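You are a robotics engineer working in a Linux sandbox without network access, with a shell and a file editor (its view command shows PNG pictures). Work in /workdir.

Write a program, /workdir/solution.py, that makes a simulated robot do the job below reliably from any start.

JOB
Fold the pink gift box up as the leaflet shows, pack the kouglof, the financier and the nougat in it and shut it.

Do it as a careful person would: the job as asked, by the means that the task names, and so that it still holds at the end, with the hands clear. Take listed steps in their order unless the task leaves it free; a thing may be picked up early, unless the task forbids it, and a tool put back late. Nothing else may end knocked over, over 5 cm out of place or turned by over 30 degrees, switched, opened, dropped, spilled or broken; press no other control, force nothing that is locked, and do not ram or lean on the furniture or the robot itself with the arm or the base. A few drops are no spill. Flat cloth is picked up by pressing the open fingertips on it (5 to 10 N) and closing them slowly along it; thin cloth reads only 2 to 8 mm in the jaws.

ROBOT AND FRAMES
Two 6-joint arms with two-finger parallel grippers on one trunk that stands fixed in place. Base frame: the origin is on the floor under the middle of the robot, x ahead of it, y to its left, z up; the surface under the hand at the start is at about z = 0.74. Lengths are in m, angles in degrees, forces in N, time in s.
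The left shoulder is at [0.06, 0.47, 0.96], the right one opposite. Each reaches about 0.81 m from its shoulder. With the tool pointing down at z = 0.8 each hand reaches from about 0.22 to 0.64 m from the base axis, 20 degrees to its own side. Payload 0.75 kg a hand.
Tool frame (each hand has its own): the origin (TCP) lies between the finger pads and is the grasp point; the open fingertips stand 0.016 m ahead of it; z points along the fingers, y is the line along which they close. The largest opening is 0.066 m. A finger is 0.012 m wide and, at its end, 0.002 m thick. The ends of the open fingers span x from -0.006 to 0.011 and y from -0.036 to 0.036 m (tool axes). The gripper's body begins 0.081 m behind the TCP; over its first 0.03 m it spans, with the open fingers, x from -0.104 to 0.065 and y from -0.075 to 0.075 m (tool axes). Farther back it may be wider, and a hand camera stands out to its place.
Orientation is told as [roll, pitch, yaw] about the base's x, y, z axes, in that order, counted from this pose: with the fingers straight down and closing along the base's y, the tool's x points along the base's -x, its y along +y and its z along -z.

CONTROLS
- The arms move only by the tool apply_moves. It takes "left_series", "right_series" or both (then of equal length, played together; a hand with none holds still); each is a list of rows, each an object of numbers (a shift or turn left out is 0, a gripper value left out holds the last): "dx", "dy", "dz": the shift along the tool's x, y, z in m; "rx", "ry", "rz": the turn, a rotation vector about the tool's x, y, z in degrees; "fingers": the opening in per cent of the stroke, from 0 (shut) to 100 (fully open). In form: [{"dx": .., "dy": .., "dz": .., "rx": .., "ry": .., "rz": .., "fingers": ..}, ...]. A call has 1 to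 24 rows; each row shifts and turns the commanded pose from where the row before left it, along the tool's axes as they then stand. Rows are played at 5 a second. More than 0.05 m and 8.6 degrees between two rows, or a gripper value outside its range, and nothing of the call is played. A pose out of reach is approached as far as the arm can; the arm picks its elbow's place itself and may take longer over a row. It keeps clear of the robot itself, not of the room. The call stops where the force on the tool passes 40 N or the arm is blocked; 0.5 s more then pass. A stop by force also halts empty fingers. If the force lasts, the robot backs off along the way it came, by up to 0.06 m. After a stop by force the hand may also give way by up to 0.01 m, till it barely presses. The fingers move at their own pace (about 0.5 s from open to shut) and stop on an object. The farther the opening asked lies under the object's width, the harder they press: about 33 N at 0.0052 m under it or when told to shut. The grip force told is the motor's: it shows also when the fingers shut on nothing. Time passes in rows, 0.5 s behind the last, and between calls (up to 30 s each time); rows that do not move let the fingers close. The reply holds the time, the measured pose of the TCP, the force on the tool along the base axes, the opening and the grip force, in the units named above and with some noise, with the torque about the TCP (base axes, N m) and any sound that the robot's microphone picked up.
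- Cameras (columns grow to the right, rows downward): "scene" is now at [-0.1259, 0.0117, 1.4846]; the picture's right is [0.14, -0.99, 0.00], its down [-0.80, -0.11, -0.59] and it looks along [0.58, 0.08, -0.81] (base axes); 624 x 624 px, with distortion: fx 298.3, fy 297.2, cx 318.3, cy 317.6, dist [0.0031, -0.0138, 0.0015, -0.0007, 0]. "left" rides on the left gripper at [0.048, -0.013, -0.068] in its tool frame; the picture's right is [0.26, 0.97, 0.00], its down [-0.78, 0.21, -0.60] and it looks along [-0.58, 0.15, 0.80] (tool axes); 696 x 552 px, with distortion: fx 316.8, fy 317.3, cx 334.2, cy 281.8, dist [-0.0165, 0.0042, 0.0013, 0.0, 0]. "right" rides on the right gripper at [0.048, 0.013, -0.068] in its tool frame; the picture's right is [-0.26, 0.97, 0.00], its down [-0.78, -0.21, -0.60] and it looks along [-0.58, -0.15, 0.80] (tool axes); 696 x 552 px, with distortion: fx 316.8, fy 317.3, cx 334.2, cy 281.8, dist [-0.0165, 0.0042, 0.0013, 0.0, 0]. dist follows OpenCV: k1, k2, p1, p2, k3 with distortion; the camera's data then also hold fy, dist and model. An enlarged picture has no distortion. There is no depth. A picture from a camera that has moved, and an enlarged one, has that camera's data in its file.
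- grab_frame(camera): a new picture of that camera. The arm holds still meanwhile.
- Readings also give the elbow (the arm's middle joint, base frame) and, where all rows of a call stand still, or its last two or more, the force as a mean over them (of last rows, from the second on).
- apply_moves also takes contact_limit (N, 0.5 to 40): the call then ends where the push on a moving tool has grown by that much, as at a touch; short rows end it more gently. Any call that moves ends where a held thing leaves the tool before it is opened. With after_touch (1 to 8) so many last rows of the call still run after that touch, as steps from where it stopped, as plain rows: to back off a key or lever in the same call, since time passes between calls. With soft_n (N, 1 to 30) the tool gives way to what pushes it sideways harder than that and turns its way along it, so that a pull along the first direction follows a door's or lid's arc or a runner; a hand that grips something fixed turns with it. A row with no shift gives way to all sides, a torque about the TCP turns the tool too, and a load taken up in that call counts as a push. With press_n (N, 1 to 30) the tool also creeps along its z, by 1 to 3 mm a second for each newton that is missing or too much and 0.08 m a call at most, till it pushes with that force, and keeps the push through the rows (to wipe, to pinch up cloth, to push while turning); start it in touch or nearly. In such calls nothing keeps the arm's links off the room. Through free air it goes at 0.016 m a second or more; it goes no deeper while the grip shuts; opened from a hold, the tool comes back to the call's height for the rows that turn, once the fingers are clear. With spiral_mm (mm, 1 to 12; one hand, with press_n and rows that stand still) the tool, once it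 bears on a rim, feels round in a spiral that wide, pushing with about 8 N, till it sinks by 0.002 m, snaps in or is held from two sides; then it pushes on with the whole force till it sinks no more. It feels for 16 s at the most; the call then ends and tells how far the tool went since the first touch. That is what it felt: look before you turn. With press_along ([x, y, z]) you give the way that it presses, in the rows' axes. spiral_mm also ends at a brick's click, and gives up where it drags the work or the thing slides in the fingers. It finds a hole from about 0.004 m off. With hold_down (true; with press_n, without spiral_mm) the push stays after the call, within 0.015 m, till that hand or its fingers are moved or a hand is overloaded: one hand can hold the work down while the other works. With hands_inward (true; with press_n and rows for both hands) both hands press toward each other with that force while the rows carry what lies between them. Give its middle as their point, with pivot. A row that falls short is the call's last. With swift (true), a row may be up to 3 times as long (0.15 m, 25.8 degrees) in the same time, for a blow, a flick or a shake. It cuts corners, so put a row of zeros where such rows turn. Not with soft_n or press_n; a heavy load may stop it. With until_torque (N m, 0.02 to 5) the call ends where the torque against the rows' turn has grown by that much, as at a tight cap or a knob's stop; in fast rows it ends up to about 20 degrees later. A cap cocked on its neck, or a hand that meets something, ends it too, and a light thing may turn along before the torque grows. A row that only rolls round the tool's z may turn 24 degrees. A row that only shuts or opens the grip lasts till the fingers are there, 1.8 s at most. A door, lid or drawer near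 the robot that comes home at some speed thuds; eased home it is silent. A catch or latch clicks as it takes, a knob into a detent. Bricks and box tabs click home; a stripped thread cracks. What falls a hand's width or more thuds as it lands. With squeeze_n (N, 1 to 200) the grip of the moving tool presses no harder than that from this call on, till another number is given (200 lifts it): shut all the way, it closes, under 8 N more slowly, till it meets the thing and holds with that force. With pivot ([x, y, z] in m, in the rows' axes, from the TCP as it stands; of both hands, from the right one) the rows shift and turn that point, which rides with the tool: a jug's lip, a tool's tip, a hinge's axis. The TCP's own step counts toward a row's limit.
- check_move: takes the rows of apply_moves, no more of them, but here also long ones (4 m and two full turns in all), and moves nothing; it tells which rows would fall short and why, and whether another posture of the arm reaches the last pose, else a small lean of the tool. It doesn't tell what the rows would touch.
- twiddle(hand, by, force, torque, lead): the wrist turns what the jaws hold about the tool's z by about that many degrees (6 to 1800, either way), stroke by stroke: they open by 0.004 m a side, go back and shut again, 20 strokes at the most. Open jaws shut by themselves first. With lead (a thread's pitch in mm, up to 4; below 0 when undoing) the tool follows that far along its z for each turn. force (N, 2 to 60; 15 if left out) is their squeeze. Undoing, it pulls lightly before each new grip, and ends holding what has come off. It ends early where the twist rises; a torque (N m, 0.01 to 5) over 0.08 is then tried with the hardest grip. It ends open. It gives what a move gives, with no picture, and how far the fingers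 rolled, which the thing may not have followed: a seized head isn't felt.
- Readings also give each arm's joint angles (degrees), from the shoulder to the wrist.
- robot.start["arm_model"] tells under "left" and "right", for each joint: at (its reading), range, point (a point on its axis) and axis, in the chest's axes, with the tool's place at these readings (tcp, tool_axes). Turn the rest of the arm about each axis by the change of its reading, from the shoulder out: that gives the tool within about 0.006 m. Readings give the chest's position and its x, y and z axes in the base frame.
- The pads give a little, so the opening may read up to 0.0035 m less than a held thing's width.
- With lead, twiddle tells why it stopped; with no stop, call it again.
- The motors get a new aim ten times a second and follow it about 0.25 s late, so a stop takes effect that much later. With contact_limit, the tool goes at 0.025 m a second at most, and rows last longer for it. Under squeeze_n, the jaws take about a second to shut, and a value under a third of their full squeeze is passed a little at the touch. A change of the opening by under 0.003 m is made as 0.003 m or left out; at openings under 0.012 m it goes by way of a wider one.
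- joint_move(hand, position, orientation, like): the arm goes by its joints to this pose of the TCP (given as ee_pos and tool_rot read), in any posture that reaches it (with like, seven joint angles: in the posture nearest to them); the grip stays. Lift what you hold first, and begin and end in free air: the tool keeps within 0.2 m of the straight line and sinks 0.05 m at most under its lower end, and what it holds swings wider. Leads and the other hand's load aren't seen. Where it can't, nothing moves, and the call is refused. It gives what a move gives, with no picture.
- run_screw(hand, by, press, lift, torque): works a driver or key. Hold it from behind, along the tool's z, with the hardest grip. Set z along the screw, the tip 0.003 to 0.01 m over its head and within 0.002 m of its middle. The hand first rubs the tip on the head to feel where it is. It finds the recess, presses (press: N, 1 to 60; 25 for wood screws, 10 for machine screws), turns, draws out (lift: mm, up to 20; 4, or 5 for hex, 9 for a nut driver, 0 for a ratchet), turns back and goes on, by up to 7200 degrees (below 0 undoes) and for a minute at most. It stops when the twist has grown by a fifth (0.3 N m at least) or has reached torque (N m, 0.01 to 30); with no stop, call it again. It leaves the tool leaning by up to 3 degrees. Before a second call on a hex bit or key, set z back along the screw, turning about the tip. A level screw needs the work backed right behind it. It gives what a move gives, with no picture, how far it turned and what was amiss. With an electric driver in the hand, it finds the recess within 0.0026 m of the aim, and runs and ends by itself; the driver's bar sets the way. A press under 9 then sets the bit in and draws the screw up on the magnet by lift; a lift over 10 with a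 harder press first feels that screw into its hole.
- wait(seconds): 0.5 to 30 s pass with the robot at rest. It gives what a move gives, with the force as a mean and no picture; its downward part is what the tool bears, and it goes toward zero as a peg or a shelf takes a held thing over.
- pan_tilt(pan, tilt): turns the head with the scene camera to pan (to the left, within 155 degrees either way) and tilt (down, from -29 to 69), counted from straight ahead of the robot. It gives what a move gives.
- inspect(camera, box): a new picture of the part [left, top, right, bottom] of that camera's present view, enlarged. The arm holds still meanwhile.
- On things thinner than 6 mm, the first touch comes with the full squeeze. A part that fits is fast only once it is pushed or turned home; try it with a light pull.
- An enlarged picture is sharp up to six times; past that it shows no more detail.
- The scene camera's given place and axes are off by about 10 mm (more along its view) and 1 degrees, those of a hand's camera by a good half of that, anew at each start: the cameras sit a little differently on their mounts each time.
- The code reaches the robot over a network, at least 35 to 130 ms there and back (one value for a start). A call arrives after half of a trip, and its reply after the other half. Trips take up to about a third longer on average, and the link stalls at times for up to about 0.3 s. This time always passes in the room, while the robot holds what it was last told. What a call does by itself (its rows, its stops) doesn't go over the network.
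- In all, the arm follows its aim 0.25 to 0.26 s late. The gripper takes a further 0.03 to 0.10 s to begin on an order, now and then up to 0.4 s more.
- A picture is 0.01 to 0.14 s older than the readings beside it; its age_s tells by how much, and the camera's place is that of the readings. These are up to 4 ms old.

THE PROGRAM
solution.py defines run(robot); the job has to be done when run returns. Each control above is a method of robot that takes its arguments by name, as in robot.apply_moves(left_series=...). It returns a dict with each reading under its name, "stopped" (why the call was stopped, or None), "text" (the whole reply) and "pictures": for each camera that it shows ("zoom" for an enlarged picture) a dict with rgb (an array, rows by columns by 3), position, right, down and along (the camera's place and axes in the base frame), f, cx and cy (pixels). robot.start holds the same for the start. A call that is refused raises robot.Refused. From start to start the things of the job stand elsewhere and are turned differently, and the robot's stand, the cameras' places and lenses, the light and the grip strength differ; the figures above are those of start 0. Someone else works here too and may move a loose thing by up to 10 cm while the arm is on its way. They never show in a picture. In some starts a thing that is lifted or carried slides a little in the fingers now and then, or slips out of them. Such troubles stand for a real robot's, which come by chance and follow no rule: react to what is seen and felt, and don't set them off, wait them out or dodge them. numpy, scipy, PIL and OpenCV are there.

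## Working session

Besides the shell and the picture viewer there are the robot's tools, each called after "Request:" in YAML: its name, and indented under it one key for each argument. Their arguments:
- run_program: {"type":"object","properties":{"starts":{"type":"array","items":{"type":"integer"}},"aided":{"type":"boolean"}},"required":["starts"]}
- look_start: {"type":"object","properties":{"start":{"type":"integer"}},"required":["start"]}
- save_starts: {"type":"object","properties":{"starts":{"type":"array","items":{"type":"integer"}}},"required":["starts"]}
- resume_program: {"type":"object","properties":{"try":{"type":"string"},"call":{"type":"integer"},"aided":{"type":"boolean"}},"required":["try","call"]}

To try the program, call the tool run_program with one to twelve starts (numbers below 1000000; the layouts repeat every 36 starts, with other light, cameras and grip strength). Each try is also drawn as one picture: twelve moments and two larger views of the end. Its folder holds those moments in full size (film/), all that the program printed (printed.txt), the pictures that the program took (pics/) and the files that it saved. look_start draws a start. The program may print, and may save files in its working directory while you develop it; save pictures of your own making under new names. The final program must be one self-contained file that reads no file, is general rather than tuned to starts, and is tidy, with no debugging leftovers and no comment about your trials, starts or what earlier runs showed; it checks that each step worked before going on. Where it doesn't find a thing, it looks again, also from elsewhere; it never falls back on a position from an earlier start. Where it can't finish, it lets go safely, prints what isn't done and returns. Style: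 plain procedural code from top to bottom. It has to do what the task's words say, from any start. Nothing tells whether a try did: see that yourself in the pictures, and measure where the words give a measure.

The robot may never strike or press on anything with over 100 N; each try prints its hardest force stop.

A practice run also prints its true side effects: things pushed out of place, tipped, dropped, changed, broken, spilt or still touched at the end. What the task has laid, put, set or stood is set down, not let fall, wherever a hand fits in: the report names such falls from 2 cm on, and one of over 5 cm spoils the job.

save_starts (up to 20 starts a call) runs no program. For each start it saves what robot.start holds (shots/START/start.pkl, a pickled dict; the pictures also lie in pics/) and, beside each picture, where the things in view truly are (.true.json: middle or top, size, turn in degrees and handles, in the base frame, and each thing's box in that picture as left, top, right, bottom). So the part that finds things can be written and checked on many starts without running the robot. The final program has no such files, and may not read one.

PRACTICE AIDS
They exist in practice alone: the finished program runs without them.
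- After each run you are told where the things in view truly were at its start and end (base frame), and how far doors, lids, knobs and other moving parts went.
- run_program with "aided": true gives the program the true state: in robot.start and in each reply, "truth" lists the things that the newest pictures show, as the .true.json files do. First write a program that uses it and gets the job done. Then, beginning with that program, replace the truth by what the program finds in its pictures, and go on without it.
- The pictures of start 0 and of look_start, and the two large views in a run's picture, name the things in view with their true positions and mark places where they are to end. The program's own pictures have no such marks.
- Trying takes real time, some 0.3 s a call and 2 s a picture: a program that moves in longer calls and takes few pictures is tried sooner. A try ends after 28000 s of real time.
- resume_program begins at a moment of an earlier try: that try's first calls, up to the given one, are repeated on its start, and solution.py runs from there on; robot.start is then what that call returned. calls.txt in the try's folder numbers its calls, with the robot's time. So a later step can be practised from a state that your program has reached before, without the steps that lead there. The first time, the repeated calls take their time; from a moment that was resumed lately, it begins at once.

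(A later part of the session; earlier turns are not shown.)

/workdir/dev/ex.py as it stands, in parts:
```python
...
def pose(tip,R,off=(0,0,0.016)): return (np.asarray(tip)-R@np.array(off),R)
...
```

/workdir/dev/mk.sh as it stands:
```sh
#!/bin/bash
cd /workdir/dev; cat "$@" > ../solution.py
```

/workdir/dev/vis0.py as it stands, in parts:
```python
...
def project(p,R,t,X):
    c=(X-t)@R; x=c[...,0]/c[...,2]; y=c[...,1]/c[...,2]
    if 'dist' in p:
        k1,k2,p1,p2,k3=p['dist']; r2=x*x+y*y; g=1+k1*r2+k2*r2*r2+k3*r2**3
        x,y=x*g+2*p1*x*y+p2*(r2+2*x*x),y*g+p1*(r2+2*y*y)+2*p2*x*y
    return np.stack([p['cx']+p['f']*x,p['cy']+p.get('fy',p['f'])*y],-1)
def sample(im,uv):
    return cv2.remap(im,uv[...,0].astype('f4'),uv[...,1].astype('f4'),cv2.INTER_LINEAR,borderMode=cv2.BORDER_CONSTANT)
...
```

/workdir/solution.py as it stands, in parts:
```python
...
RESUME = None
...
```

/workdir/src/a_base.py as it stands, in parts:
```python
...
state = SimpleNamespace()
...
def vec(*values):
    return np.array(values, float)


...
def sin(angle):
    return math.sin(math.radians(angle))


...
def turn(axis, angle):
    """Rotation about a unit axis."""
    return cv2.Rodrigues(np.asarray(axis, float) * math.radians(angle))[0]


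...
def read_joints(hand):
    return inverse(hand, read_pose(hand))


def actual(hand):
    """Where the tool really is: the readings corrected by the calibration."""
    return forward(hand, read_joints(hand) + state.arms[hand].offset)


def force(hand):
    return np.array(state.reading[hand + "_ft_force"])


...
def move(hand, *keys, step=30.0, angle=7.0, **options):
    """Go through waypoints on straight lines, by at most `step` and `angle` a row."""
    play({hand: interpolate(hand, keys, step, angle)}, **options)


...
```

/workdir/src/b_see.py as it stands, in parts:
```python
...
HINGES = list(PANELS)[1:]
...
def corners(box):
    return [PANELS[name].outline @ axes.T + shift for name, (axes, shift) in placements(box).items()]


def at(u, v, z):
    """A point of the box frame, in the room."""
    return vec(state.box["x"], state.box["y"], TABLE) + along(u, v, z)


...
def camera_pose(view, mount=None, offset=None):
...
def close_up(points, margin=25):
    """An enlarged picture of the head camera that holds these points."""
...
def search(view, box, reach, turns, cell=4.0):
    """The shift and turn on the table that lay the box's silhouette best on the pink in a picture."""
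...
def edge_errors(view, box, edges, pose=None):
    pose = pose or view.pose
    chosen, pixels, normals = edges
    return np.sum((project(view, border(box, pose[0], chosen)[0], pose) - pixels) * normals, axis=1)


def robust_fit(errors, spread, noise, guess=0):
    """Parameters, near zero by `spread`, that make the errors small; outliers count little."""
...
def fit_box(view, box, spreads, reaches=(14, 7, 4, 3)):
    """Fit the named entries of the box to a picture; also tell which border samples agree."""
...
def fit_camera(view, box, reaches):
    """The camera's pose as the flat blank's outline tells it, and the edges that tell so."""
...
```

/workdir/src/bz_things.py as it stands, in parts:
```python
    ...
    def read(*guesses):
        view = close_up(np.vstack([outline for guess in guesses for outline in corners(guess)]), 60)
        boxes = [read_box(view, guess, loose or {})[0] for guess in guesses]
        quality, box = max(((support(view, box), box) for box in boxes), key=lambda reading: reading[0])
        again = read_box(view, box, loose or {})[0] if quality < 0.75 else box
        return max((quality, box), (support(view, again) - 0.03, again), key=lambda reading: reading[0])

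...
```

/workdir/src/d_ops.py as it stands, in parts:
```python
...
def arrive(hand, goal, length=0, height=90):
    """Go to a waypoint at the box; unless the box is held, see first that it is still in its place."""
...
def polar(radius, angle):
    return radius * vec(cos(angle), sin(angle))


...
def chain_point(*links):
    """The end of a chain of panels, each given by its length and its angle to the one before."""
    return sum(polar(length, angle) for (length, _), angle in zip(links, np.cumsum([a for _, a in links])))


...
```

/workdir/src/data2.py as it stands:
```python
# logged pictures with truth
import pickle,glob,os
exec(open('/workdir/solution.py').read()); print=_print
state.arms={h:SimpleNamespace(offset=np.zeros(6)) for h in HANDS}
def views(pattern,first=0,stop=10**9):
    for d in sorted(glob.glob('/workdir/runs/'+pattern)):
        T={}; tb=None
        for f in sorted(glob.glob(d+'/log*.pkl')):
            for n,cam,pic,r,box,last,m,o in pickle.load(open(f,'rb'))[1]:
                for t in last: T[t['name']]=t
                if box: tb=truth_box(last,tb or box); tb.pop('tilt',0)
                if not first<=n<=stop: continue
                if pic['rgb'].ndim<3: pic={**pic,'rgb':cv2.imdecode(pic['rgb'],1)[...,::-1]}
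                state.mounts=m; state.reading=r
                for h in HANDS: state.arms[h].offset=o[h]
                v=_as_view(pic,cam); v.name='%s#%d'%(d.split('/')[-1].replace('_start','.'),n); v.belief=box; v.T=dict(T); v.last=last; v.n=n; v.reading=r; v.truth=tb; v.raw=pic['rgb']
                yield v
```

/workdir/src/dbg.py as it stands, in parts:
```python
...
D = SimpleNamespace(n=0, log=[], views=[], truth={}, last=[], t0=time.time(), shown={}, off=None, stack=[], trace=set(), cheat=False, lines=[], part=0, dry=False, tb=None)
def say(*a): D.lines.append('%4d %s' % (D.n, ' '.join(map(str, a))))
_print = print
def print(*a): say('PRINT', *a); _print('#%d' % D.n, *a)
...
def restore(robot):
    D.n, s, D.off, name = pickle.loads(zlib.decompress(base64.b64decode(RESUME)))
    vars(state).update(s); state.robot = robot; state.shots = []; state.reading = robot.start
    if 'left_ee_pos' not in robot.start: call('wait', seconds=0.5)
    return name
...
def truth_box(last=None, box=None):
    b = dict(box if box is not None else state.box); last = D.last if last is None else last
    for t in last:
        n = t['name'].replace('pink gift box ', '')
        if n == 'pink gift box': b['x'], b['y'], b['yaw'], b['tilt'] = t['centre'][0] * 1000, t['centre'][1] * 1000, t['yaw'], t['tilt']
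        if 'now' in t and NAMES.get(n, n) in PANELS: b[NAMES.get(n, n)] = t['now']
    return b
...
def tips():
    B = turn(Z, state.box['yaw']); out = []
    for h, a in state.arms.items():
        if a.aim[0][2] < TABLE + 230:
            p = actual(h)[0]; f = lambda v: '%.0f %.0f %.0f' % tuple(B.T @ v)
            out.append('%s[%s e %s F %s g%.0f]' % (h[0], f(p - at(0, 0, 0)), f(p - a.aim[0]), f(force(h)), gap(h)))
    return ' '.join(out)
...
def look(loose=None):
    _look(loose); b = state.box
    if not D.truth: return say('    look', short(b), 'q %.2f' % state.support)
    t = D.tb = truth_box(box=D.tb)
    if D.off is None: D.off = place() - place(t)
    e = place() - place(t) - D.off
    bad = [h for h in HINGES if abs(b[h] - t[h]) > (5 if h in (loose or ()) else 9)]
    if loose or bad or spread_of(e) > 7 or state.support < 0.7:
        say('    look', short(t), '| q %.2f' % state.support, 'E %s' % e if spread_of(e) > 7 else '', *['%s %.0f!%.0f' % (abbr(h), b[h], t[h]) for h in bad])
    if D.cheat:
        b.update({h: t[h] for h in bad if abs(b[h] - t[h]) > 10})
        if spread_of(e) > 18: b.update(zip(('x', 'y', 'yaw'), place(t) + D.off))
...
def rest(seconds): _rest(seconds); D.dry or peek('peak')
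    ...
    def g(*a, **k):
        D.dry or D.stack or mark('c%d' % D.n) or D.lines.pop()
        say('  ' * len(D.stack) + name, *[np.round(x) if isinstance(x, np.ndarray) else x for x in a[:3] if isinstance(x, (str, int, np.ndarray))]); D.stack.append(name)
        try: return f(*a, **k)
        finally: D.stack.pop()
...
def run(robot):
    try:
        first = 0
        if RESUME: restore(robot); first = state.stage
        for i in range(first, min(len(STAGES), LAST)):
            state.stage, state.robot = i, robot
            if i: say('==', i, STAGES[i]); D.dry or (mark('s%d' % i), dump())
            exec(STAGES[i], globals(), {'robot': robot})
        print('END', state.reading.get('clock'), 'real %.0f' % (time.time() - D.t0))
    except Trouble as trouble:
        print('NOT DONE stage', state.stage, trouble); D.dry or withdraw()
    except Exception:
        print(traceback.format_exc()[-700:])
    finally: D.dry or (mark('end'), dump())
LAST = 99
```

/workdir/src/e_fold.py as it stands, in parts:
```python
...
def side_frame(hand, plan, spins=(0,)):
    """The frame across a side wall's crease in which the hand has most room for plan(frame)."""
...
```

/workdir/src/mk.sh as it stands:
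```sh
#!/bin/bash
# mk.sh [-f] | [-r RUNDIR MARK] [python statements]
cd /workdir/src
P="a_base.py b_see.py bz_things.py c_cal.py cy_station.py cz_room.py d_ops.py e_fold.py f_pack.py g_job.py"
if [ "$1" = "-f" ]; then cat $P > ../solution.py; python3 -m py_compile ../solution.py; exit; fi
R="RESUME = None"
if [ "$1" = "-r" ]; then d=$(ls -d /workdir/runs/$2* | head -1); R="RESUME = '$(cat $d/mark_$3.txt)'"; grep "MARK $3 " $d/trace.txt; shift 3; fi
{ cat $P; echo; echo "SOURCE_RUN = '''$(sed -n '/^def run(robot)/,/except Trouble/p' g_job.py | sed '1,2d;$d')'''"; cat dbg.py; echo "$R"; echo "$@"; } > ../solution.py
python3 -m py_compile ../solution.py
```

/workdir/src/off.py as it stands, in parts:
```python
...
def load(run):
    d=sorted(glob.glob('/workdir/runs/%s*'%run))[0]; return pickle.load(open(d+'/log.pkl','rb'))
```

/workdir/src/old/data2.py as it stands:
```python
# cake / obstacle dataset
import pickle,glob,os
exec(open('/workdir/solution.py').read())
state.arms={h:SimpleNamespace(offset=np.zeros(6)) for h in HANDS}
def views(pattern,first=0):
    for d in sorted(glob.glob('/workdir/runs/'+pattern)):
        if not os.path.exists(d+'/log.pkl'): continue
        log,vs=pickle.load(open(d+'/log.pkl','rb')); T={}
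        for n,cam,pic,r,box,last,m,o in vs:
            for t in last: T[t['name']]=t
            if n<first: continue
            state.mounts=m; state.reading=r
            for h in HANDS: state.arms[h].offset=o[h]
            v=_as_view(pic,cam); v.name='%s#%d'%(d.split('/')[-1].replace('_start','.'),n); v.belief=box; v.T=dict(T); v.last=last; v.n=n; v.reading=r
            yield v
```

```bash
cd /workdir/src; cat > /tmp/t2.py <<'E'
exec(open('/workdir/src/data2.py').read())
V=[v for v in views('071_start8',0,50) if v.camera!='scene']
V2=list(views('071_start8',50,60)); last=V2[0]; 
box=V2[0].belief
state.box=box
tiles=[]
for v in V:
    v.pose=camera_pose(v)
    for s in(-1,1):
        c=at(s*103,0,3); d=np.linalg.norm(v.pose[0]-c); p=project(v,c[None])[0]
        if 60<p[0]<630 and 60<p[1]<490: tiles.append((d,v,p,s))
tiles.sort(key=lambda t:t[0]); out=[]
for d,v,p,s in tiles[:4]:
    x,y=p.astype(int); out.append(cv2.resize(v.raw[y-50:y+50,x-50:x+50],None,fx=3.5,fy=3.5,interpolation=cv2.INTER_CUBIC)); print(v.name,d,s)
cv2.imwrite('/tmp/o.png',np.hstack(out)[...,::-1])
E
python3 /tmp/t2.py; ls ../start0/pics ../dev | head -40
```

```text
071.8#37 187.17174719023095 1
071.8#18 195.27177615222305 1
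071.8#46 197.5360420921383 1
071.8#42 226.61417913629975 1
../dev:
b_see_old.py
cal1.py
col.py
d_ops_old.py
e1.py
e2.py
e3.py
e4.py
e5.py
e6.py
ex.py
id1.py
id2.py
id3.py
id4.py
kin.py
last.sh
lib0.py
mk.sh
mont.py
rect.py
top.py
vis0.py

../start0/pics:
000_left.json
000_left.png
000_right.json
000_right.png
000_scene.json
000_scene.png
```

View /tmp/o.png

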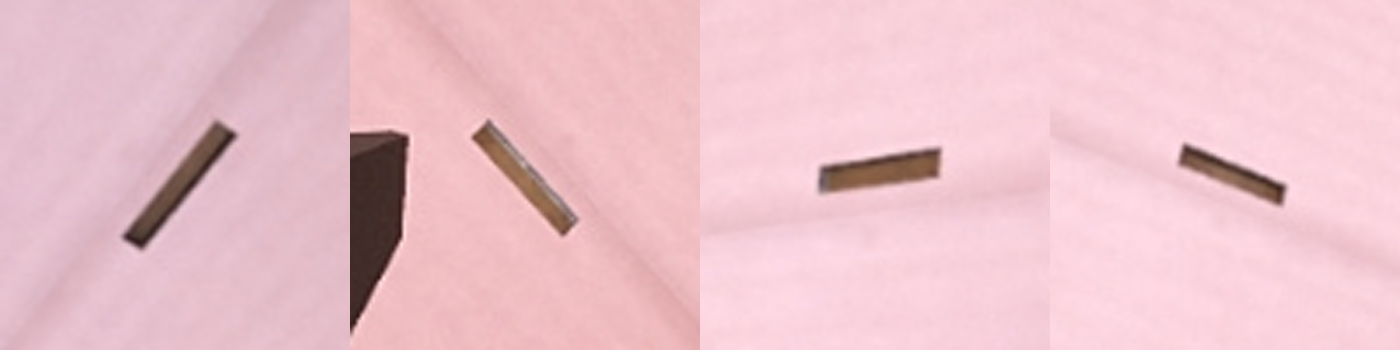

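```bash
cd /workdir/src; cat >> /tmp/t2.py <<'E'
for d,v,p,s in tiles[:6]:
    b2,_=fit_box(v,{**V[0].belief},{"x":20,"y":20,"yaw":5},(24,14,7,4,3))
    e=fit_camera(v,b2,(8,4,3)); pose=v.pose
    if e is None: continue
    ch=lambda x:(pose[0]+x[3:],pose[1]@turn(x[:3],1))
    v.pose=ch(robust_fit(lambda x:edge_errors(v,b2,e,ch(x)),vec(3,3,3,15,15,15),0.7)); state.box=b2
    us=np.arange(92,110,0.1); P=np.array([[at(s*u,vv,3) for u in us] for vv in(-6,-3,0,3,6)]); g=sample(v.rgb,project(v,P))[...,2].mean(0); m=g<(g.min()+g[5])/2
    vs=np.arange(-20,20,0.1); P=np.array([[at(s*101.3,vv,3) for vv in vs]]); g=sample(v.rgb,project(v,P))[...,2].mean(0); m2=g<(g.min()+g[5])/2
    print(v.name,s,'from crease %.1f..%.1f'%(108.2-us[m].max(),108.2-us[m].min()),'v %.1f %.1f'%(vs[m2].min(),vs[m2].max()))
E
python3 /tmp/t2.py | tail -6
python3 - <<'E'
s=open('dbg.py').read()
s=s.replace('''    if D.cheat:
        b.update({h: t[h] for h in bad if abs(b[h] - t[h]) > 10})''','''    if D.cheat:
        b.update({h: t[h] for h in bad if abs(b[h] - t[h]) > 10})''')
s=s.replace("bad = [h for h in HINGES if abs(b[h] - t[h]) > (5 if h in (loose or ()) else 9)]","fresh = truth_box(box={})\n    bad = [h for h in HINGES if h in fresh and abs(b[h] - t[h]) > (5 if h in (loose or ()) else 9)]")
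s=s.replace('''        if RESUME: restore(robot); first = state.stage
''','''        if RESUME: restore(robot); first = state.stage
        if EXP:
            try: exec(open('/dev/null').read() + EXP, globals())
            finally: _print('\\n'.join(l[5:] for l in D.lines if 'MARK' not in l)[-QUIET:])
            return
''').replace("open('/dev/null').read() + ","")
s=s.replace("LAST = 99","LAST, EXP, QUIET = 99, None, 1\ndef wall(hand, tag=''):\n    close_up(np.vstack(corners(state.box)), 40); t = D.tb = truth_box(box=D.tb); o, p, i = [t[hand + n] for n in (' outer', ' top', ' inner')]\n    say(tag, '%.1f %.1f %.1f' % (o, p, i), 'tab %.1f %.1f' % tuple(chain_point((58.1, o), (6.9, p), (58.3, i)) * (-1, 1) + (0, 1.5)), 'ears %.0f %.0f' % (t[hand + ' front ear'], t[hand + ' back ear']), re.search(hand[0] + r'\\[.*?\\]|$', tips())[0])")
open('dbg.py','w').write(s)
E
cat > ex.sh <<'E'
#!/bin/bash
# ex.sh RUN MARK file [statements]
cd /workdir/src; ./mk.sh -r $1 $2 "EXP=r'''$(cat $3)'''; $4"; echo "${2#c}"
E
chmod +x ex.sh
cat > /tmp/x1.py <<'E'
hand='right'
o,t,i=[state.box[hand+n] for n in(' outer',' top',' inner')]
def plan(w):
    def pushed(o,t,i,reach,e,opening=None,clear=0,n=3):
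        tip=chain_point((58.1,o),(6.9,t),(reach,i))+polar(1.5+clear,o+t+i-90)
        return w(tip,e,opening or (1-tip[0])/sin(e),-1,polar(n,o+t+i+90)-(0 if opening else 4,0))
    return [pushed(o,t,i,40,48,40,12,0),pushed(o+15,t+5,i+8,38,48,44,0,2),pushed(70,t+8,i+14,35,50,50),pushed(90,12,i+20,32,52,56),pushed(90,12,78,30,55,44),
        pushed(90,12,92,28,58),pushed(90,12,108,28,64),pushed(90,12,123,32,73),pushed(90,12,136,38,82),pushed(90,14,143,48,88),w((1.5,12),90,26,1,(-2,0))]
w=side_frame(hand,plan); keys=plan(w)
arrive(hand,keys[0],50,0)
for k in keys[1:]: move(hand,k,step=5,angle=4); wall(hand)
move(hand,*[w((1.5,14),90,op,1) for op in(20,14,10) for _ in range(3)],*[w((-3.5,14),90,0)]*4,squeeze_n=20); wall(hand,'sq20')
move(hand,*[w((-3.5,14),90,0)]*4,squeeze_n=33); wall(hand,'sq33')
rest(4)
move(hand,*[w((-3.5,14),90,0)]*4,squeeze_n=14); wall(hand,'sq14')
for n in(8,16,22,27,32):
    move(hand,*[w((-3.5,12),90,0,0,(0,-n))]*2,step=3); wall(hand,'drag%d'%n)
move(hand,*[w((-3.5,12),90,0,0,(0,-20))]*4,squeeze_n=8); wall(hand,'sq8')
E
./ex.sh 071_start8 c413 /tmp/x1.py
```

```text
071.8#37 1 from crease 6.5..10.9 v -12.0 9.6
071.8#18 1 from crease 4.4..8.4 v -10.5 10.8
071.8#46 1 from crease 4.7..9.1 v -10.9 10.2
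071.8#42 1 from crease 2.9..7.2 v -10.4 10.6
071.8#22 -1 from crease 5.4..9.9 v -10.7 10.0
071.8#30 1 from crease 4.2..8.7 v -10.1 11.1
413
```

Request:
resume_program:
  try: "071_start8"
  call: 413
  aided: true

```text
start 8: the program ran to its end; ended at 741 s after 43 calls; force stops 1, the hardest at 40 N; side effects: wj parcel is still touched; wj parcel right side is still touched; wj parcel right inner is still touched; picture: runs/072_start8/film.png
truly, at the start (base frame, m): pink gift box middle [0.377, 0.146, 0.741], turned -91.0 degrees; kouglof middle [0.586, -0.151, 0.755], turned 110.0 degrees; pink gift box inside top [0.381, 0.146, 0.743], turned -91.0 degrees; financier middle [0.51, -0.178, 0.753], turned 110.0 degrees; nougat middle [0.435, -0.205, 0.754], turned 110.0 degrees; pink gift box front wall middle [0.297, 0.148, 0.741], turned to 0.0 degrees (shut 90.0, open 0.0); pink gift box right front ear middle [0.295, 0.021, 0.741], turned to -0.0 degrees (shut 90.0, open 0.0); pink gift box back wall middle [0.458, 0.145, 0.741], turned to -0.0 degrees (shut 90.0, open 0.0); pink gift box left front ear middle [0.3, 0.275, 0.741], turned to -0.0 degrees (shut 90.0, open 0.0); pink gift box right outer wall middle [0.374, 0.009, 0.741], turned to -0.0 degrees (shut 90.0, open 0.0); pink gift box right inner wall middle [0.373, -0.055, 0.741], turned to 0.0 degrees (shut 90.0, open 0.0); pink gift box left outer wall middle [0.38, 0.284, 0.741], turned to -0.0 degrees (shut 90.0, open 0.0); pink gift box right wall top middle [0.374, -0.023, 0.741], turned to -0.0 degrees (shut 90.0, open 0.0); pink gift box right back ear middle [0.454, 0.018, 0.741], turned to 0.0 degrees (shut 90.0, open 0.0); pink gift box left wall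 top middle [0.38, 0.316, 0.741], turned to -0.0 degrees (shut 90.0, open 0.0); pink gift box left back ear middle [0.458, 0.272, 0.741], turned to 0.0 degrees (shut 90.0, open 0.0)
truly, at the end (base frame, m): pink gift box middle [0.32, 0.107, 0.741], turned -81.0 degrees; kouglof middle [0.586, -0.151, 0.755], turned 110.0 degrees; pink gift box inside top [0.324, 0.107, 0.743], turned -81.0 degrees; financier middle [0.51, -0.178, 0.753], turned 110.0 degrees; nougat middle [0.435, -0.205, 0.754], turned 110.0 degrees; pink gift box right outer wall middle [0.337, 0.0, 0.771], turned to 90.3 degrees (shut 90.0, open 0.0); pink gift box right inner wall middle [0.336, 0.006, 0.774], turned to 117.7 degrees (shut 90.0, open 0.0); pink gift box right front ear middle [0.305, -0.002, 0.771], turned to 89.8 degrees (shut 90.0, open 0.0); pink gift box right back ear middle [0.368, 0.008, 0.772], turned to 89.8 degrees (shut 90.0, open 0.0); pink gift box right wall top middle [0.336, 0.003, 0.801], turned to 62.0 degrees (shut 90.0, open 0.0); pink gift box left outer wall middle [0.3, 0.243, 0.742], turned to 0.1 degrees (shut 90.0, open 0.0); pink gift box left front ear middle [0.248, 0.225, 0.769], turned to -0.8 degrees (shut 90.0, open 0.0); pink gift box front wall middle [0.267, 0.099, 0.77], turned to 85.2 degrees (shut 90.0, open 0.0); pink gift box left back ear middle [0.364, 0.241, 0.768], turned to -20.9 degrees (shut 90.0, open 0.0); pink gift box left wall top middle [0.295, 0.275, 0.742], turned to -0.0 degrees (shut 90.0, open 0.0); pink gift box back wall middle [0.375, 0.115, 0.77], turned to 82.7 degrees (shut 90.0, open 0.0)
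truly, parts that move: pink gift box front wall turns from 90 (shut) to 0 (open) degrees: 0 at the start, 0 to 143.3 on the way, 85.2 at the end; pink gift box right front ear turns from 90 (shut) to 0 (open) degrees: -0 at the start, -14.6 to 145.8 on the way, 89.8 at the end; pink gift box back wall turns from 90 (shut) to 0 (open) degrees: -0 at the start, -0 to 150.3 on the way, 82.7 at the end; pink gift box left front ear turns from 90 (shut) to 0 (open) degrees: -0 at the start, -14.6 to -0 on the way, -0.8 at the end; pink gift box right outer wall turns from 90 (shut) to 0 (open) degrees: -0 at the start, -0.1 to 90.6 on the way, 90.3 at the end; pink gift box right inner wall turns from 90 (shut) to 0 (open) degrees: 0 at the start, 0 to 137.2 on the way, 117.7 at the end; pink gift box left outer wall turns from 90 (shut) to 0 (open) degrees: -0 at the start, -0.1 to 0.6 on the way, 0.1 at the end; pink gift box right wall top turns from 90 (shut) to 0 (open) degrees: -0 at the start, -0.4 to 62 on the way, 62 at the end
]
```

```bash
cd /workdir/runs; cat > ../src/tr.sh <<'E'
#!/bin/bash
cd /workdir/runs; d=$(ls -d ${1:-[0-9]}* | tail -1); echo $d; grep -v MARK $d/trace.txt | sed 's/  */ /g; s/stopped in row \([0-9]*\).*limit at/row \1/; s/(the readings.*//' | cut -c1-170
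E
chmod +x ../src/tr.sh; ../src/tr.sh
```

```text
072_start8
 418 52.6 2.1 44.4 tab -30.1 110.9 ears 86 85 r[161 -9 73 e -2 -2 -0 F 3 -3 1 g43]
 420 73.3 4.9 54.2 tab 21.2 107.0 ears 87 86 r[126 -9 72 e -0 -3 -2 F 3 -3 2 g49]
 422 89.4 8.4 69.6 tab 57.2 79.2 ears 89 89 r[99 -9 57 e 0 -3 -3 F 3 -3 2 g55]
 424 88.1 10.7 84.3 tab 57.3 63.2 ears 89 89 r[96 -9 53 e 0 -3 -3 F 2 -4 3 g44]
 426 90.5 10.8 94.5 tab 58.0 50.5 ears 91 91 r[95 -9 51 e 0 -2 -2 F 6 -4 3 g34]
 428 90.6 10.7 106.9 tab 53.3 38.8 ears 93 92 r[96 -8 48 e -0 -1 -0 F 6 -5 4 g30]
 430 89.5 6.6 127.0 tab 42.8 26.6 ears 89 89 r[97 -6 41 e 0 0 -1 F 5 -3 3 g27]
 432 90.4 8.9 137.2 tab 33.7 17.8 ears 90 90 r[98 -5 36 e 0 2 2 F 6 -5 5 g23]
 434 90.5 23.7 133.5 tab 25.5 12.0 ears 90 90 r[97 -2 30 e -1 4 6 F 6 -3 7 g24]
 436 90.4 25.2 130.7 tab 26.8 12.4 ears 90 90 r[96 -2 19 e -1 5 4 F 6 -3 5 g27]
 438 sq20 90.5 57.8 121.6 tab 6.5 4.9 ears 90 90 r[105 -3 16 e 0 4 -1 F -2 1 -4 g8]
 440 sq33 90.4 58.6 120.9 tab 6.4 4.9 ears 90 90 r[105 -3 16 e 0 3 -1 F -2 0 -3 g8]
 442 peak (321 108 -81) front 85 back 83 lid -27 flap 20 lbe -21 li 19 rfe 90 rbe 90 ro 90 rt 59 ri 120 l[-68 -11 4 e -3 -1 0 F -3 -4 27 g0] r[105 -3 16 e 0 3 -1 F -2 2 -
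 444 sq14 90.4 59.2 120.3 tab 6.5 4.8 ears 90 90 r[105 -3 16 e 0 3 -1 F -2 1 -3 g8]
 446 drag8 90.4 59.6 120.0 tab 6.4 4.7 ears 90 90 r[105 -3 16 e 0 4 2 F -0 1 11 g8]
 448 drag16 90.4 60.3 119.3 tab 6.4 4.7 ears 90 90 r[105 -3 16 e 1 4 2 F -3 4 20 g8]
 450 drag22 90.4 61.0 118.7 tab 6.4 4.6 ears 90 90 r[105 -3 16 e 1 4 2 F -1 2 22 g8]
 452 drag27 90.3 61.7 117.9 tab 6.5 4.5 ears 90 90 r[106 -3 16 e 1 4 2 F -4 3 24 g8]
 454 drag32 90.3 62.0 117.6 tab 6.5 4.5 ears 90 90 r[107 -9 3 e 2 -2 -11 F -7 5 18 g9]
 456 sq8 90.3 62.0 117.7 tab 6.4 4.5 ears 90 90 r[107 -9 3 e 2 -3 -12 F -4 2 4 g9]
```

```bash
cd /workdir/src; cat > /tmp/x0.py <<'E'
hand='right'
def roll2(low):
    o,t,i=[state.box[hand+n] for n in(' outer',' top',' inner')]
    def plan(w):
        def pushed(o,t,i,reach,e,opening=None,clear=0,n=3):
            tip=chain_point((58.1,o),(6.9,t),(reach,i))+polar(1.5+clear,o+t+i-90)
            return w(tip,e,opening or (1-tip[0])/sin(e),-1,polar(n,o+t+i+90)-(0 if opening else 4,0))
        return [pushed(o,t,i,40,48,40,12,0),pushed(o+15,t+5,i+8,38,48,44,0,2),pushed(70,t+8,i+14,35,50,50),pushed(90,12,i+20,32,52,56),pushed(90,12,78,30,55,44),
            pushed(90,12,92,28,58),pushed(90,12,108,28,64),pushed(90,12,123,30,73),pushed(90,12,136,32,82),w((1.5,low),90,21,1,(-2,0))]
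    w=side_frame(hand,plan); keys=plan(w)
    arrive(hand,keys[0],50,0)
    move(hand,*keys[1:],step=5,angle=4); wall(hand)
    return w
E
cat /tmp/x0.py - > /tmp/x1.py <<'E'
H=34
w=roll2(H)
move(hand,*[w((1.5,H),90,op,1) for op in(16,12) for _ in range(3)],*[w((-3.5,H),90,0)]*4,squeeze_n=200); wall(hand,'sq')
for e in(94,98,102,106,110):
    g=8+(58-H)*sin(e-90)
    k=w((-7.5,H-1),e,g,-1,(0,-15)); k.opening=0
    move(hand,k,k,step=3,angle=2); wall(hand,'rot%d'%e)
for n in(22,28):
    k=w((-7.5,H-1),e,g,-1,(0,-n)); k.opening=0
    move(hand,k,k,step=3,angle=2); wall(hand,'n%d'%n)
rest(5); wall(hand)
E
./ex.sh 071_start8 c413 /tmp/x1.py
```

```text
413
```

Request:
resume_program:
  try: "071_start8"
  call: 413
  aided: true

```text
start 8: the program ran to its end; ended at 729 s after 24 calls; force stops 0; side effects: wj parcel is still touched; wj parcel right side is still touched; wj parcel right inner is still touched; picture: runs/073_start8/film.png
truly, at the start (base frame, m): pink gift box middle [0.377, 0.146, 0.741], turned -91.0 degrees; kouglof middle [0.586, -0.151, 0.755], turned 110.0 degrees; pink gift box inside top [0.381, 0.146, 0.743], turned -91.0 degrees; financier middle [0.51, -0.178, 0.753], turned 110.0 degrees; nougat middle [0.435, -0.205, 0.754], turned 110.0 degrees; pink gift box front wall middle [0.297, 0.148, 0.741], turned to 0.0 degrees (shut 90.0, open 0.0); pink gift box right front ear middle [0.295, 0.021, 0.741], turned to -0.0 degrees (shut 90.0, open 0.0); pink gift box back wall middle [0.458, 0.145, 0.741], turned to -0.0 degrees (shut 90.0, open 0.0); pink gift box left front ear middle [0.3, 0.275, 0.741], turned to -0.0 degrees (shut 90.0, open 0.0); pink gift box right outer wall middle [0.374, 0.009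, 0.741], turned to -0.0 degrees (shut 90.0, open 0.0); pink gift box right inner wall middle [0.373, -0.055, 0.741], turned to 0.0 degrees (shut 90.0, open 0.0); pink gift box left outer wall middle [0.38, 0.284, 0.741], turned to -0.0 degrees (shut 90.0, open 0.0); pink gift box right wall top middle [0.374, -0.023, 0.741], turned to -0.0 degrees (shut 90.0, open 0.0); pink gift box right back ear middle [0.454, 0.018, 0.741], turned to 0.0 degrees (shut 90.0, open 0.0); pink gift box left wall top middle [0.38, 0.316, 0.741], turned to -0.0 degrees (shut 90.0, open 0.0); pink gift box left back ear middle [0.458, 0.272, 0.741], turned to 0.0 degrees (shut 90.0, open 0.0)
truly, at the end (base frame, m): pink gift box middle [0.321, 0.109, 0.741], turned -80.0 degrees; kouglof middle [0.586, -0.151, 0.755], turned 110.0 degrees; pink gift box inside top [0.325, 0.109, 0.743], turned -80.0 degrees; financier middle [0.51, -0.178, 0.753], turned 110.0 degrees; nougat middle [0.435, -0.205, 0.754], turned 110.0 degrees; pink gift box right wall top middle [0.339, 0.005, 0.801], turned to 60.4 degrees (shut 90.0, open 0.0); pink gift box right inner wall middle [0.338, 0.008, 0.775], turned to 119.1 degrees (shut 90.0, open 0.0); pink gift box right outer wall middle [0.339, 0.002, 0.771], turned to 90.4 degrees (shut 90.0, open 0.0); pink gift box right front ear middle [0.308, 0.0, 0.771], turned to 90.0 degrees (shut 90.0, open 0.0); pink gift box left outer wall middle [0.299, 0.244, 0.742], turned to 0.0 degrees (shut 90.0, open 0.0); pink gift box left front ear middle [0.247, 0.225, 0.769], turned to -0.8 degrees (shut 90.0, open 0.0); pink gift box front wall middle [0.268, 0.1, 0.77], turned to 85.3 degrees (shut 90.0, open 0.0); pink gift box left back ear middle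 [0.363, 0.243, 0.768], turned to -20.9 degrees (shut 90.0, open 0.0); pink gift box left wall top middle [0.293, 0.276, 0.742], turned to -0.0 degrees (shut 90.0, open 0.0); pink gift box back wall middle [0.376, 0.118, 0.77], turned to 82.7 degrees (shut 90.0, open 0.0); pink gift box right lid wing middle [0.426, 0.007, 0.841], turned to -0.2 degrees (shut 90.0, open 0.0)
truly, parts that move: pink gift box front wall turns from 90 (shut) to 0 (open) degrees: 0 at the start, 0 to 85.3 on the way, 85.3 at the end; pink gift box right front ear turns from 90 (shut) to 0 (open) degrees: -0 at the start, -0 to 90.2 on the way, 90 at the end; pink gift box back wall turns from 90 (shut) to 0 (open) degrees: -0 at the start, -0 to 82.7 on the way, 82.7 at the end; pink gift box left front ear turns from 90 (shut) to 0 (open) degrees: -0 at the start, -0.8 to -0 on the way, -0.8 at the end; pink gift box right outer wall turns from 90 (shut) to 0 (open) degrees: -0 at the start, -0 to 90.5 on the way, 90.4 at the end; pink gift box right inner wall turns from 90 (shut) to 0 (open) degrees: 0 at the start, 0 to 136.7 on the way, 119.1 at the end; pink gift box left outer wall turns from 90 (shut) to 0 (open) degrees: -0 at the start, -0 to -0 on the way, 0 at the end; pink gift box right wall top turns from 90 (shut) to 0 (open) degrees: -0 at the start, -0 to 60.5 on the way, 60.4 at the end
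]
```

```bash
/workdir/src/tr.sh
```

```text
073_start8
 418 90.4 10.7 136.6 tab 32.9 17.1 ears 90 90 r[99 -6 40 e -0 0 3 F 7 -4 5 g20]
 420 sq 90.5 37.4 128.9 tab 18.1 8.3 ears 90 90 r[102 -6 40 e -2 0 3 F -2 2 4 g12]
 422 rot94 90.5 51.5 124.3 tab 9.7 5.7 ears 90 90 r[105 -6 39 e -1 1 3 F 3 -2 17 g10]
 424 rot98 90.5 58.8 120.6 tab 6.5 4.8 ears 90 90 r[106 -6 38 e -1 1 2 F 3 -2 16 g9]
 426 rot102 90.4 60.0 119.6 tab 6.4 4.7 ears 90 90 r[106 -6 38 e -1 1 1 F 5 -3 16 g10]
 428 rot106 90.4 60.4 119.1 tab 6.5 4.7 ears 90 90 r[107 -6 37 e -1 0 -0 F 4 -4 16 g12]
 430 rot110 90.4 60.5 119.1 tab 6.4 4.7 ears 90 90 r[107 -6 37 e -1 0 -1 F 7 -3 15 g13]
 432 n22 90.4 60.4 119.1 tab 6.5 4.7 ears 90 90 r[108 -6 37 e -0 0 -1 F 4 -1 23 g13]
 434 n28 90.4 60.4 119.1 tab 6.5 4.7 ears 90 90 r[108 -6 37 e -0 1 -1 F -2 3 29 g13]
 436 peak (321 109 -80) front 85 back 83 lid -27 flap 20 lbe -21 li 19 rfe 90 rbe 90 ro 90 rt 60 ri 119 l[-69 -11 4 e -4 -1 0 F -3 -3 28 g0] r[108 -6 37 e -0 1 -1 F 6 -2 
 437 90.4 60.4 119.1 tab 6.5 4.7 ears 90 90 r[108 -6 37 e -0 1 -1 F 6 -2 28 g13]
```

```bash
cd /workdir/runs; for s in 8 3 16 10 5 13; do echo "## $s: $(grep -v MARK 071_start$s/trace.txt | sed -n '/overfold_back/,$p' | awk '/^ *[0-9]+ +[a-z_]+( |$)/{ if ($2!="look" && $2!="peak" && $2!="pressed"&& $2!="plan"&& $2!="grip") op=$2 substr($3,1,1) substr($4,1,1)} {for(i=3;i<NF;i++) if($i=="back" && $(i+1)~/^[0-9]+$/) printf "%s:%s%s ", op, ($2=="peak"?"^":""), $(i+1)}')"; done; sed -n '/== 3 /,$p' 071_start13/trace.txt | grep -v MARK | sed 's/  */ /g' | cut -c1-150 | head -42
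```

```text
## 8: overfold_back:67 overfold_back:73 overfold_back:134 overfold_back:^150 slide[3:86 tip_uplr:^79 fold_earrf:^76 fold_earrb:^74 square_wallsr:^82 click_homer:88 
## 3: overfold_back:67 overfold_back:72 overfold_back:136 overfold_back:^151 slide[3:87 tip_uplr:^80 fold_earrf:^77 fold_earrb:^74 square_wallsr:^92 square_wallsr:87 square_wallsr:^91 square_wallsr:87 crease_topr:92 click_homer:85 square_wallsr:^92 square_wallsr:86 roll_overr:92 roll_overr:86 
## 16: overfold_back:67 overfold_back:71 overfold_back:137 overfold_back:^150 overfold_back:95 overfold_back:86 tip_uplr:^77 fold_earrb:^73 square_wallsr:^80 roll_overr:83 crease_topr:86 roll_overr:83 crease_topr:86 
## 10: overfold_back:58 overfold_back:138 overfold_back:^148 overfold_back:96 overfold_back:85 tip_uplr:^79 fold_earrb:^75 square_wallsr:^83 crease_topr:86 carry[1:88 
## 5: overfold_back:50 overfold_back:58 overfold_back:139 overfold_back:^150 slide[3:88 tip_uplr:^80 fold_earrf:^77 fold_earrb:^74 square_wallsr:^93 square_wallsr:87 roll_overr:84 
## 13: overfold_back:56 overfold_back:138 overfold_back:^146 overfold_back:91 overfold_back:84 slide[3:78 withdraw:74 
 143 == 3 raise_front()
 143 slide [ 380. 170. -112.]
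 148 look (310 241 -60) lbe -12 | q 0.87 E [-2.5 -5.6 -0.8] lbe -26!-12
 150 look (310 241 -60) | q 0.92 E [-2.5 -5.6 -0.8]
 153 pressed r[150 -2 5 e 0 -3 -0 F 0 -0 21 g0]
 162 pressed l[-35 -6 3 e -5 -1 0 F -4 -3 28 g0] r[150 -2 5 e 0 -2 -0 F -1 1 20 g0]
 163 look (310 241 -60) | q 0.94 E [-2.6 -5.7 -0.9]
 166 look (383 172 -104) back 78 | q 0.93 E [-3.2 -4. -0.9]
 166 PRINT While tipping the right inner wall up: the left arm does not reach [394. 200. 743.].
 166 withdraw
 174 look (380 175 -104) | q 0.93 E [-3.1 -4.5 -0.9]
 174 tip_up left right inner
 176 look (380 175 -104) | q 0.88 E [-3.3 -4.5 -0.9]
 198 peak (388 174 -107) ri 42 l[192 -31 23 e 2 -4 9 F -1 -3 28 g50]
 201 look (389 177 -106) ri 20 | q 0.87 E [-3.6 -3.9 -1. ]
 201 tip_up left left inner
 203 look (389 177 -106) | q 0.93 E [-3.3 -4.2 -1. ]
 227 peak (392 175 -106) li 42 l[-193 -25 23 e -3 3 0 F -3 -12 25 g51]
 230 look (394 171 -107) li 20 | q 0.93 
 230 tip_up left front
 250 peak (393 171 -107) front 39 l[-96 -73 22 e -1 -3 -0 F -1 -13 28 g55]
 253 look (402 168 -107) front 18 | q 0.89 
 257 look (402 168 -107) | q 0.93 E [-2.6 -4.4 -0.8]
 262 pressed r[140 5 4 e 5 -1 0 F -5 1 19 g0]
 263 look (402 168 -107) | q 0.93 E [-2.7 -4.3 -0.8]
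 263 fold_front
 272 peak (408 165 -109) front 144 lfe -18 rfe -18 l[38 4 35 e 3 2 2 F -1 -5 10 g39] r[141 6 4 e 6 0 -0 F -1 1 23 g0]
 275 look (408 165 -109) front 86 lfe -6 rfe -6 | q 0.89 E [-4.2 -3.3 -0.7] front 62!86
 275 == 4 work_at((365, 140, -93))
 275 == 5 raise_strip("right")
 275 carry [345. 170. -98.]
 286 grip l[-39 -50 35 e 1 2 3 F -0 -0 -0 g2]
 290 look (352 169 -98) | q 0.89 E [-0.7 -5.1 -1.5]
 291 look (352 169 -98) | q 0.89 E [-0.8 -5. -1.5]
 293 look (352 169 -98) | q 0.94 E [-0.9 -5.1 -1.5]
 298 pressed l[-33 -5 3 e -3 -5 -0 F -0 -5 26 g0]
 299 look (352 169 -98) | q 0.95 E [-1. -5.1 -1.4]
 299 fold_ear right front
 306 STOP stopped in row 22 (right hand): the force on the tool passed its limit at 40 N (the readings are from after the stop); the commanded pose is
 306 PRINT While folding the right front ear: a move was stopped: stopped in row 22 (right hand): the force on the tool passed its limit at 40 N (the 
 306 withdraw
 313 look (376 193 -89) | q 0.81 rfe 92!-6
```

```bash
cd /workdir/src; cat > /tmp/t3.py <<'E'
exec(open('/workdir/src/data2.py').read())
for run,n in(('071_start13',306),('071_start8',324)):
  for f in sorted(glob.glob('/workdir/runs/%s/log*.pkl'%run)):
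    L,V=pickle.load(open(f,'rb'))
    for e in L:
        if n-3<=e[0]<=n+1:
            box=[v for v in V if v[0]<=e[0]][-1][4]; state.box=box; state.reading=e[4]; B=turn(Z,box['yaw'])
            for h in e[2]:
                state.arms[h].offset=e[3][h][5]; p,a=actual(h); print(run,e[0],h,B.T@(p-at(0,0,0)),'aim',B.T@(e[3][h][1][0]-at(0,0,0)),'shaft',B.T@-a[:,2]*10,'cam',B.T@a[:,0]*10,'F',B.T@force(h),read_joints(h))
E
python3 /tmp/t3.py
```

```text
071_start13 303 right [136.8 -79.   19.8] aim [138.3 -79.1  20.2] shaft [3.4 0.2 9.4] cam [-0.1 10.  -0.2] F [ 3.8 -1.4  1.6] [  67.4   41.1   86.9   10.5   32.9 -111.5]
071_start13 304 right [140.3 -80.   16.2] aim [138.3 -79.1  20.2] shaft [3.3 0.3 9.4] cam [-0.1 10.  -0.2] F [-4.4  0.7 -1.8] [  67.4   41.1   87.6   10.7   32.6 -111.6]
071_start13 305 right [138.2 -78.6  19.7] aim [138.3 -79.1  20.2] shaft [3.4 0.2 9.4] cam [-0.1 10.  -0.2] F [-0.2  0.4 -3. ] [  67.5   41.    87.    10.1   33.1 -111.1]
071_start13 306 right [ 92.2 -24.5  27. ] aim [ 81.5 -25.8  23.7] shaft [2.7 1.9 9.4] cam [-0.5  9.8 -1.8] F [-2.4  1.  -0.8] [  60.1   56.3   54.4   17.8   59.2 -119.5]
071_start13 307 right [112.  -17.1 105.6] aim [111.1 -11.5 108.2] shaft [2.7 2.  9.4] cam [-0.6  9.8 -1.9] F [-1.  -0.  -1.3] [  58.4   46.4   58.    17.8   65.9 -119.8]
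071_start8 321 right [138.  -74.8  26.3] aim [140.8 -76.   20.2] shaft [ 3.5 -0.6  9.4] cam [ -0.3 -10.   -0.6] F [ 2.5 -1.   1. ] [62.2 36.5 94.6  9.8 31.5 58.9]
071_start8 322 right [139.3 -75.   21.2] aim [140.8 -76.   20.2] shaft [ 3.4 -0.6  9.4] cam [ -0.1 -10.   -0.7] F [-0.   0.9  1.1] [62.3 37.1 94.6  9.5 31.2 58. ]
071_start8 323 right [140.6 -76.7  19.7] aim [140.8 -76.   20.2] shaft [ 3.4 -0.6  9.4] cam [ -0.2 -10.   -0.5] F [-0.1 -0.3  0.9] [62.3 37.1 94.8  9.8 31.3 58.6]
071_start8 324 right [ 95.  -23.8  20.3] aim [ 81.5 -26.   24. ] shaft [3.  1.  9.5] cam [ 0.1 -9.9  1.1] F [-4.5  1.8 -0.3] [56.2 51.9 64.6 17.3 55.1 50.4]
071_start8 325 right [115.  -23.3  98.8] aim [115.9 -16.5 101.7] shaft [3.  1.2 9.5] cam [ 0.2 -9.9  1.1] F [-4.7  2.8 -1.6] [54.8 41.5 68.5 16.9 62.  50.7]
```

```bash
cd /workdir/src; cat > vw.py <<'E'
# vw.py RUN first stop [model]: logged pictures side by side -> /tmp/o.png
import sys
exec(open('/workdir/src/data2.py').read())
out=[]
for v in views(sys.argv[1],int(sys.argv[2]),int(sys.argv[3])):
    im=np.ascontiguousarray(v.raw)
    if len(sys.argv)>4:
        for c in corners(v.belief): cv2.polylines(im,[np.round(project(v,c)).astype(np.int32)],True,(0,0,255),1)
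    im=cv2.resize(im,(int(480*im.shape[1]/im.shape[0]),480),interpolation=cv2.INTER_AREA); cv2.putText(im,str(v.n),(5,20),0,0.7,(255,255,0),2); out.append(im)
out=out[:6]
if len(out)>3: out=[cv2.resize(o,(480,480)) for o in out]+[np.zeros((480,480,3),'u1')]*(6-len(out)); im=np.vstack([np.hstack(out[:3]),np.hstack(out[3:])])
else: im=np.hstack(out)
cv2.imwrite('/tmp/o.png',im[...,::-1])
E
python3 vw.py 071_start13 299 313 m; grep -n "^30[0-9]" ../runs/071_start13/calls.txt | cut -c1-100 | head -12; ls ../runs/071_start13/film
```

```text
300:300 485.1 s apply_moves
301:301 485.9 s apply_moves
302:302 487.1 s apply_moves
303:303 488.0 s apply_moves
304:304 489.0 s apply_moves
305:305 489.9 s apply_moves
306:306 495.2 s apply_moves
307:307 498.0 s apply_moves
308:308 498.9 s apply_moves
309:309 500.1 s apply_moves
00_0s.png
01_40s.png
02_59s.png
03_90s.png
04_114s.png
05_159s.png
06_200s.png
07_292s.png
08_360s.png
09_498s.png
10_584s.png
11_629s.png
```

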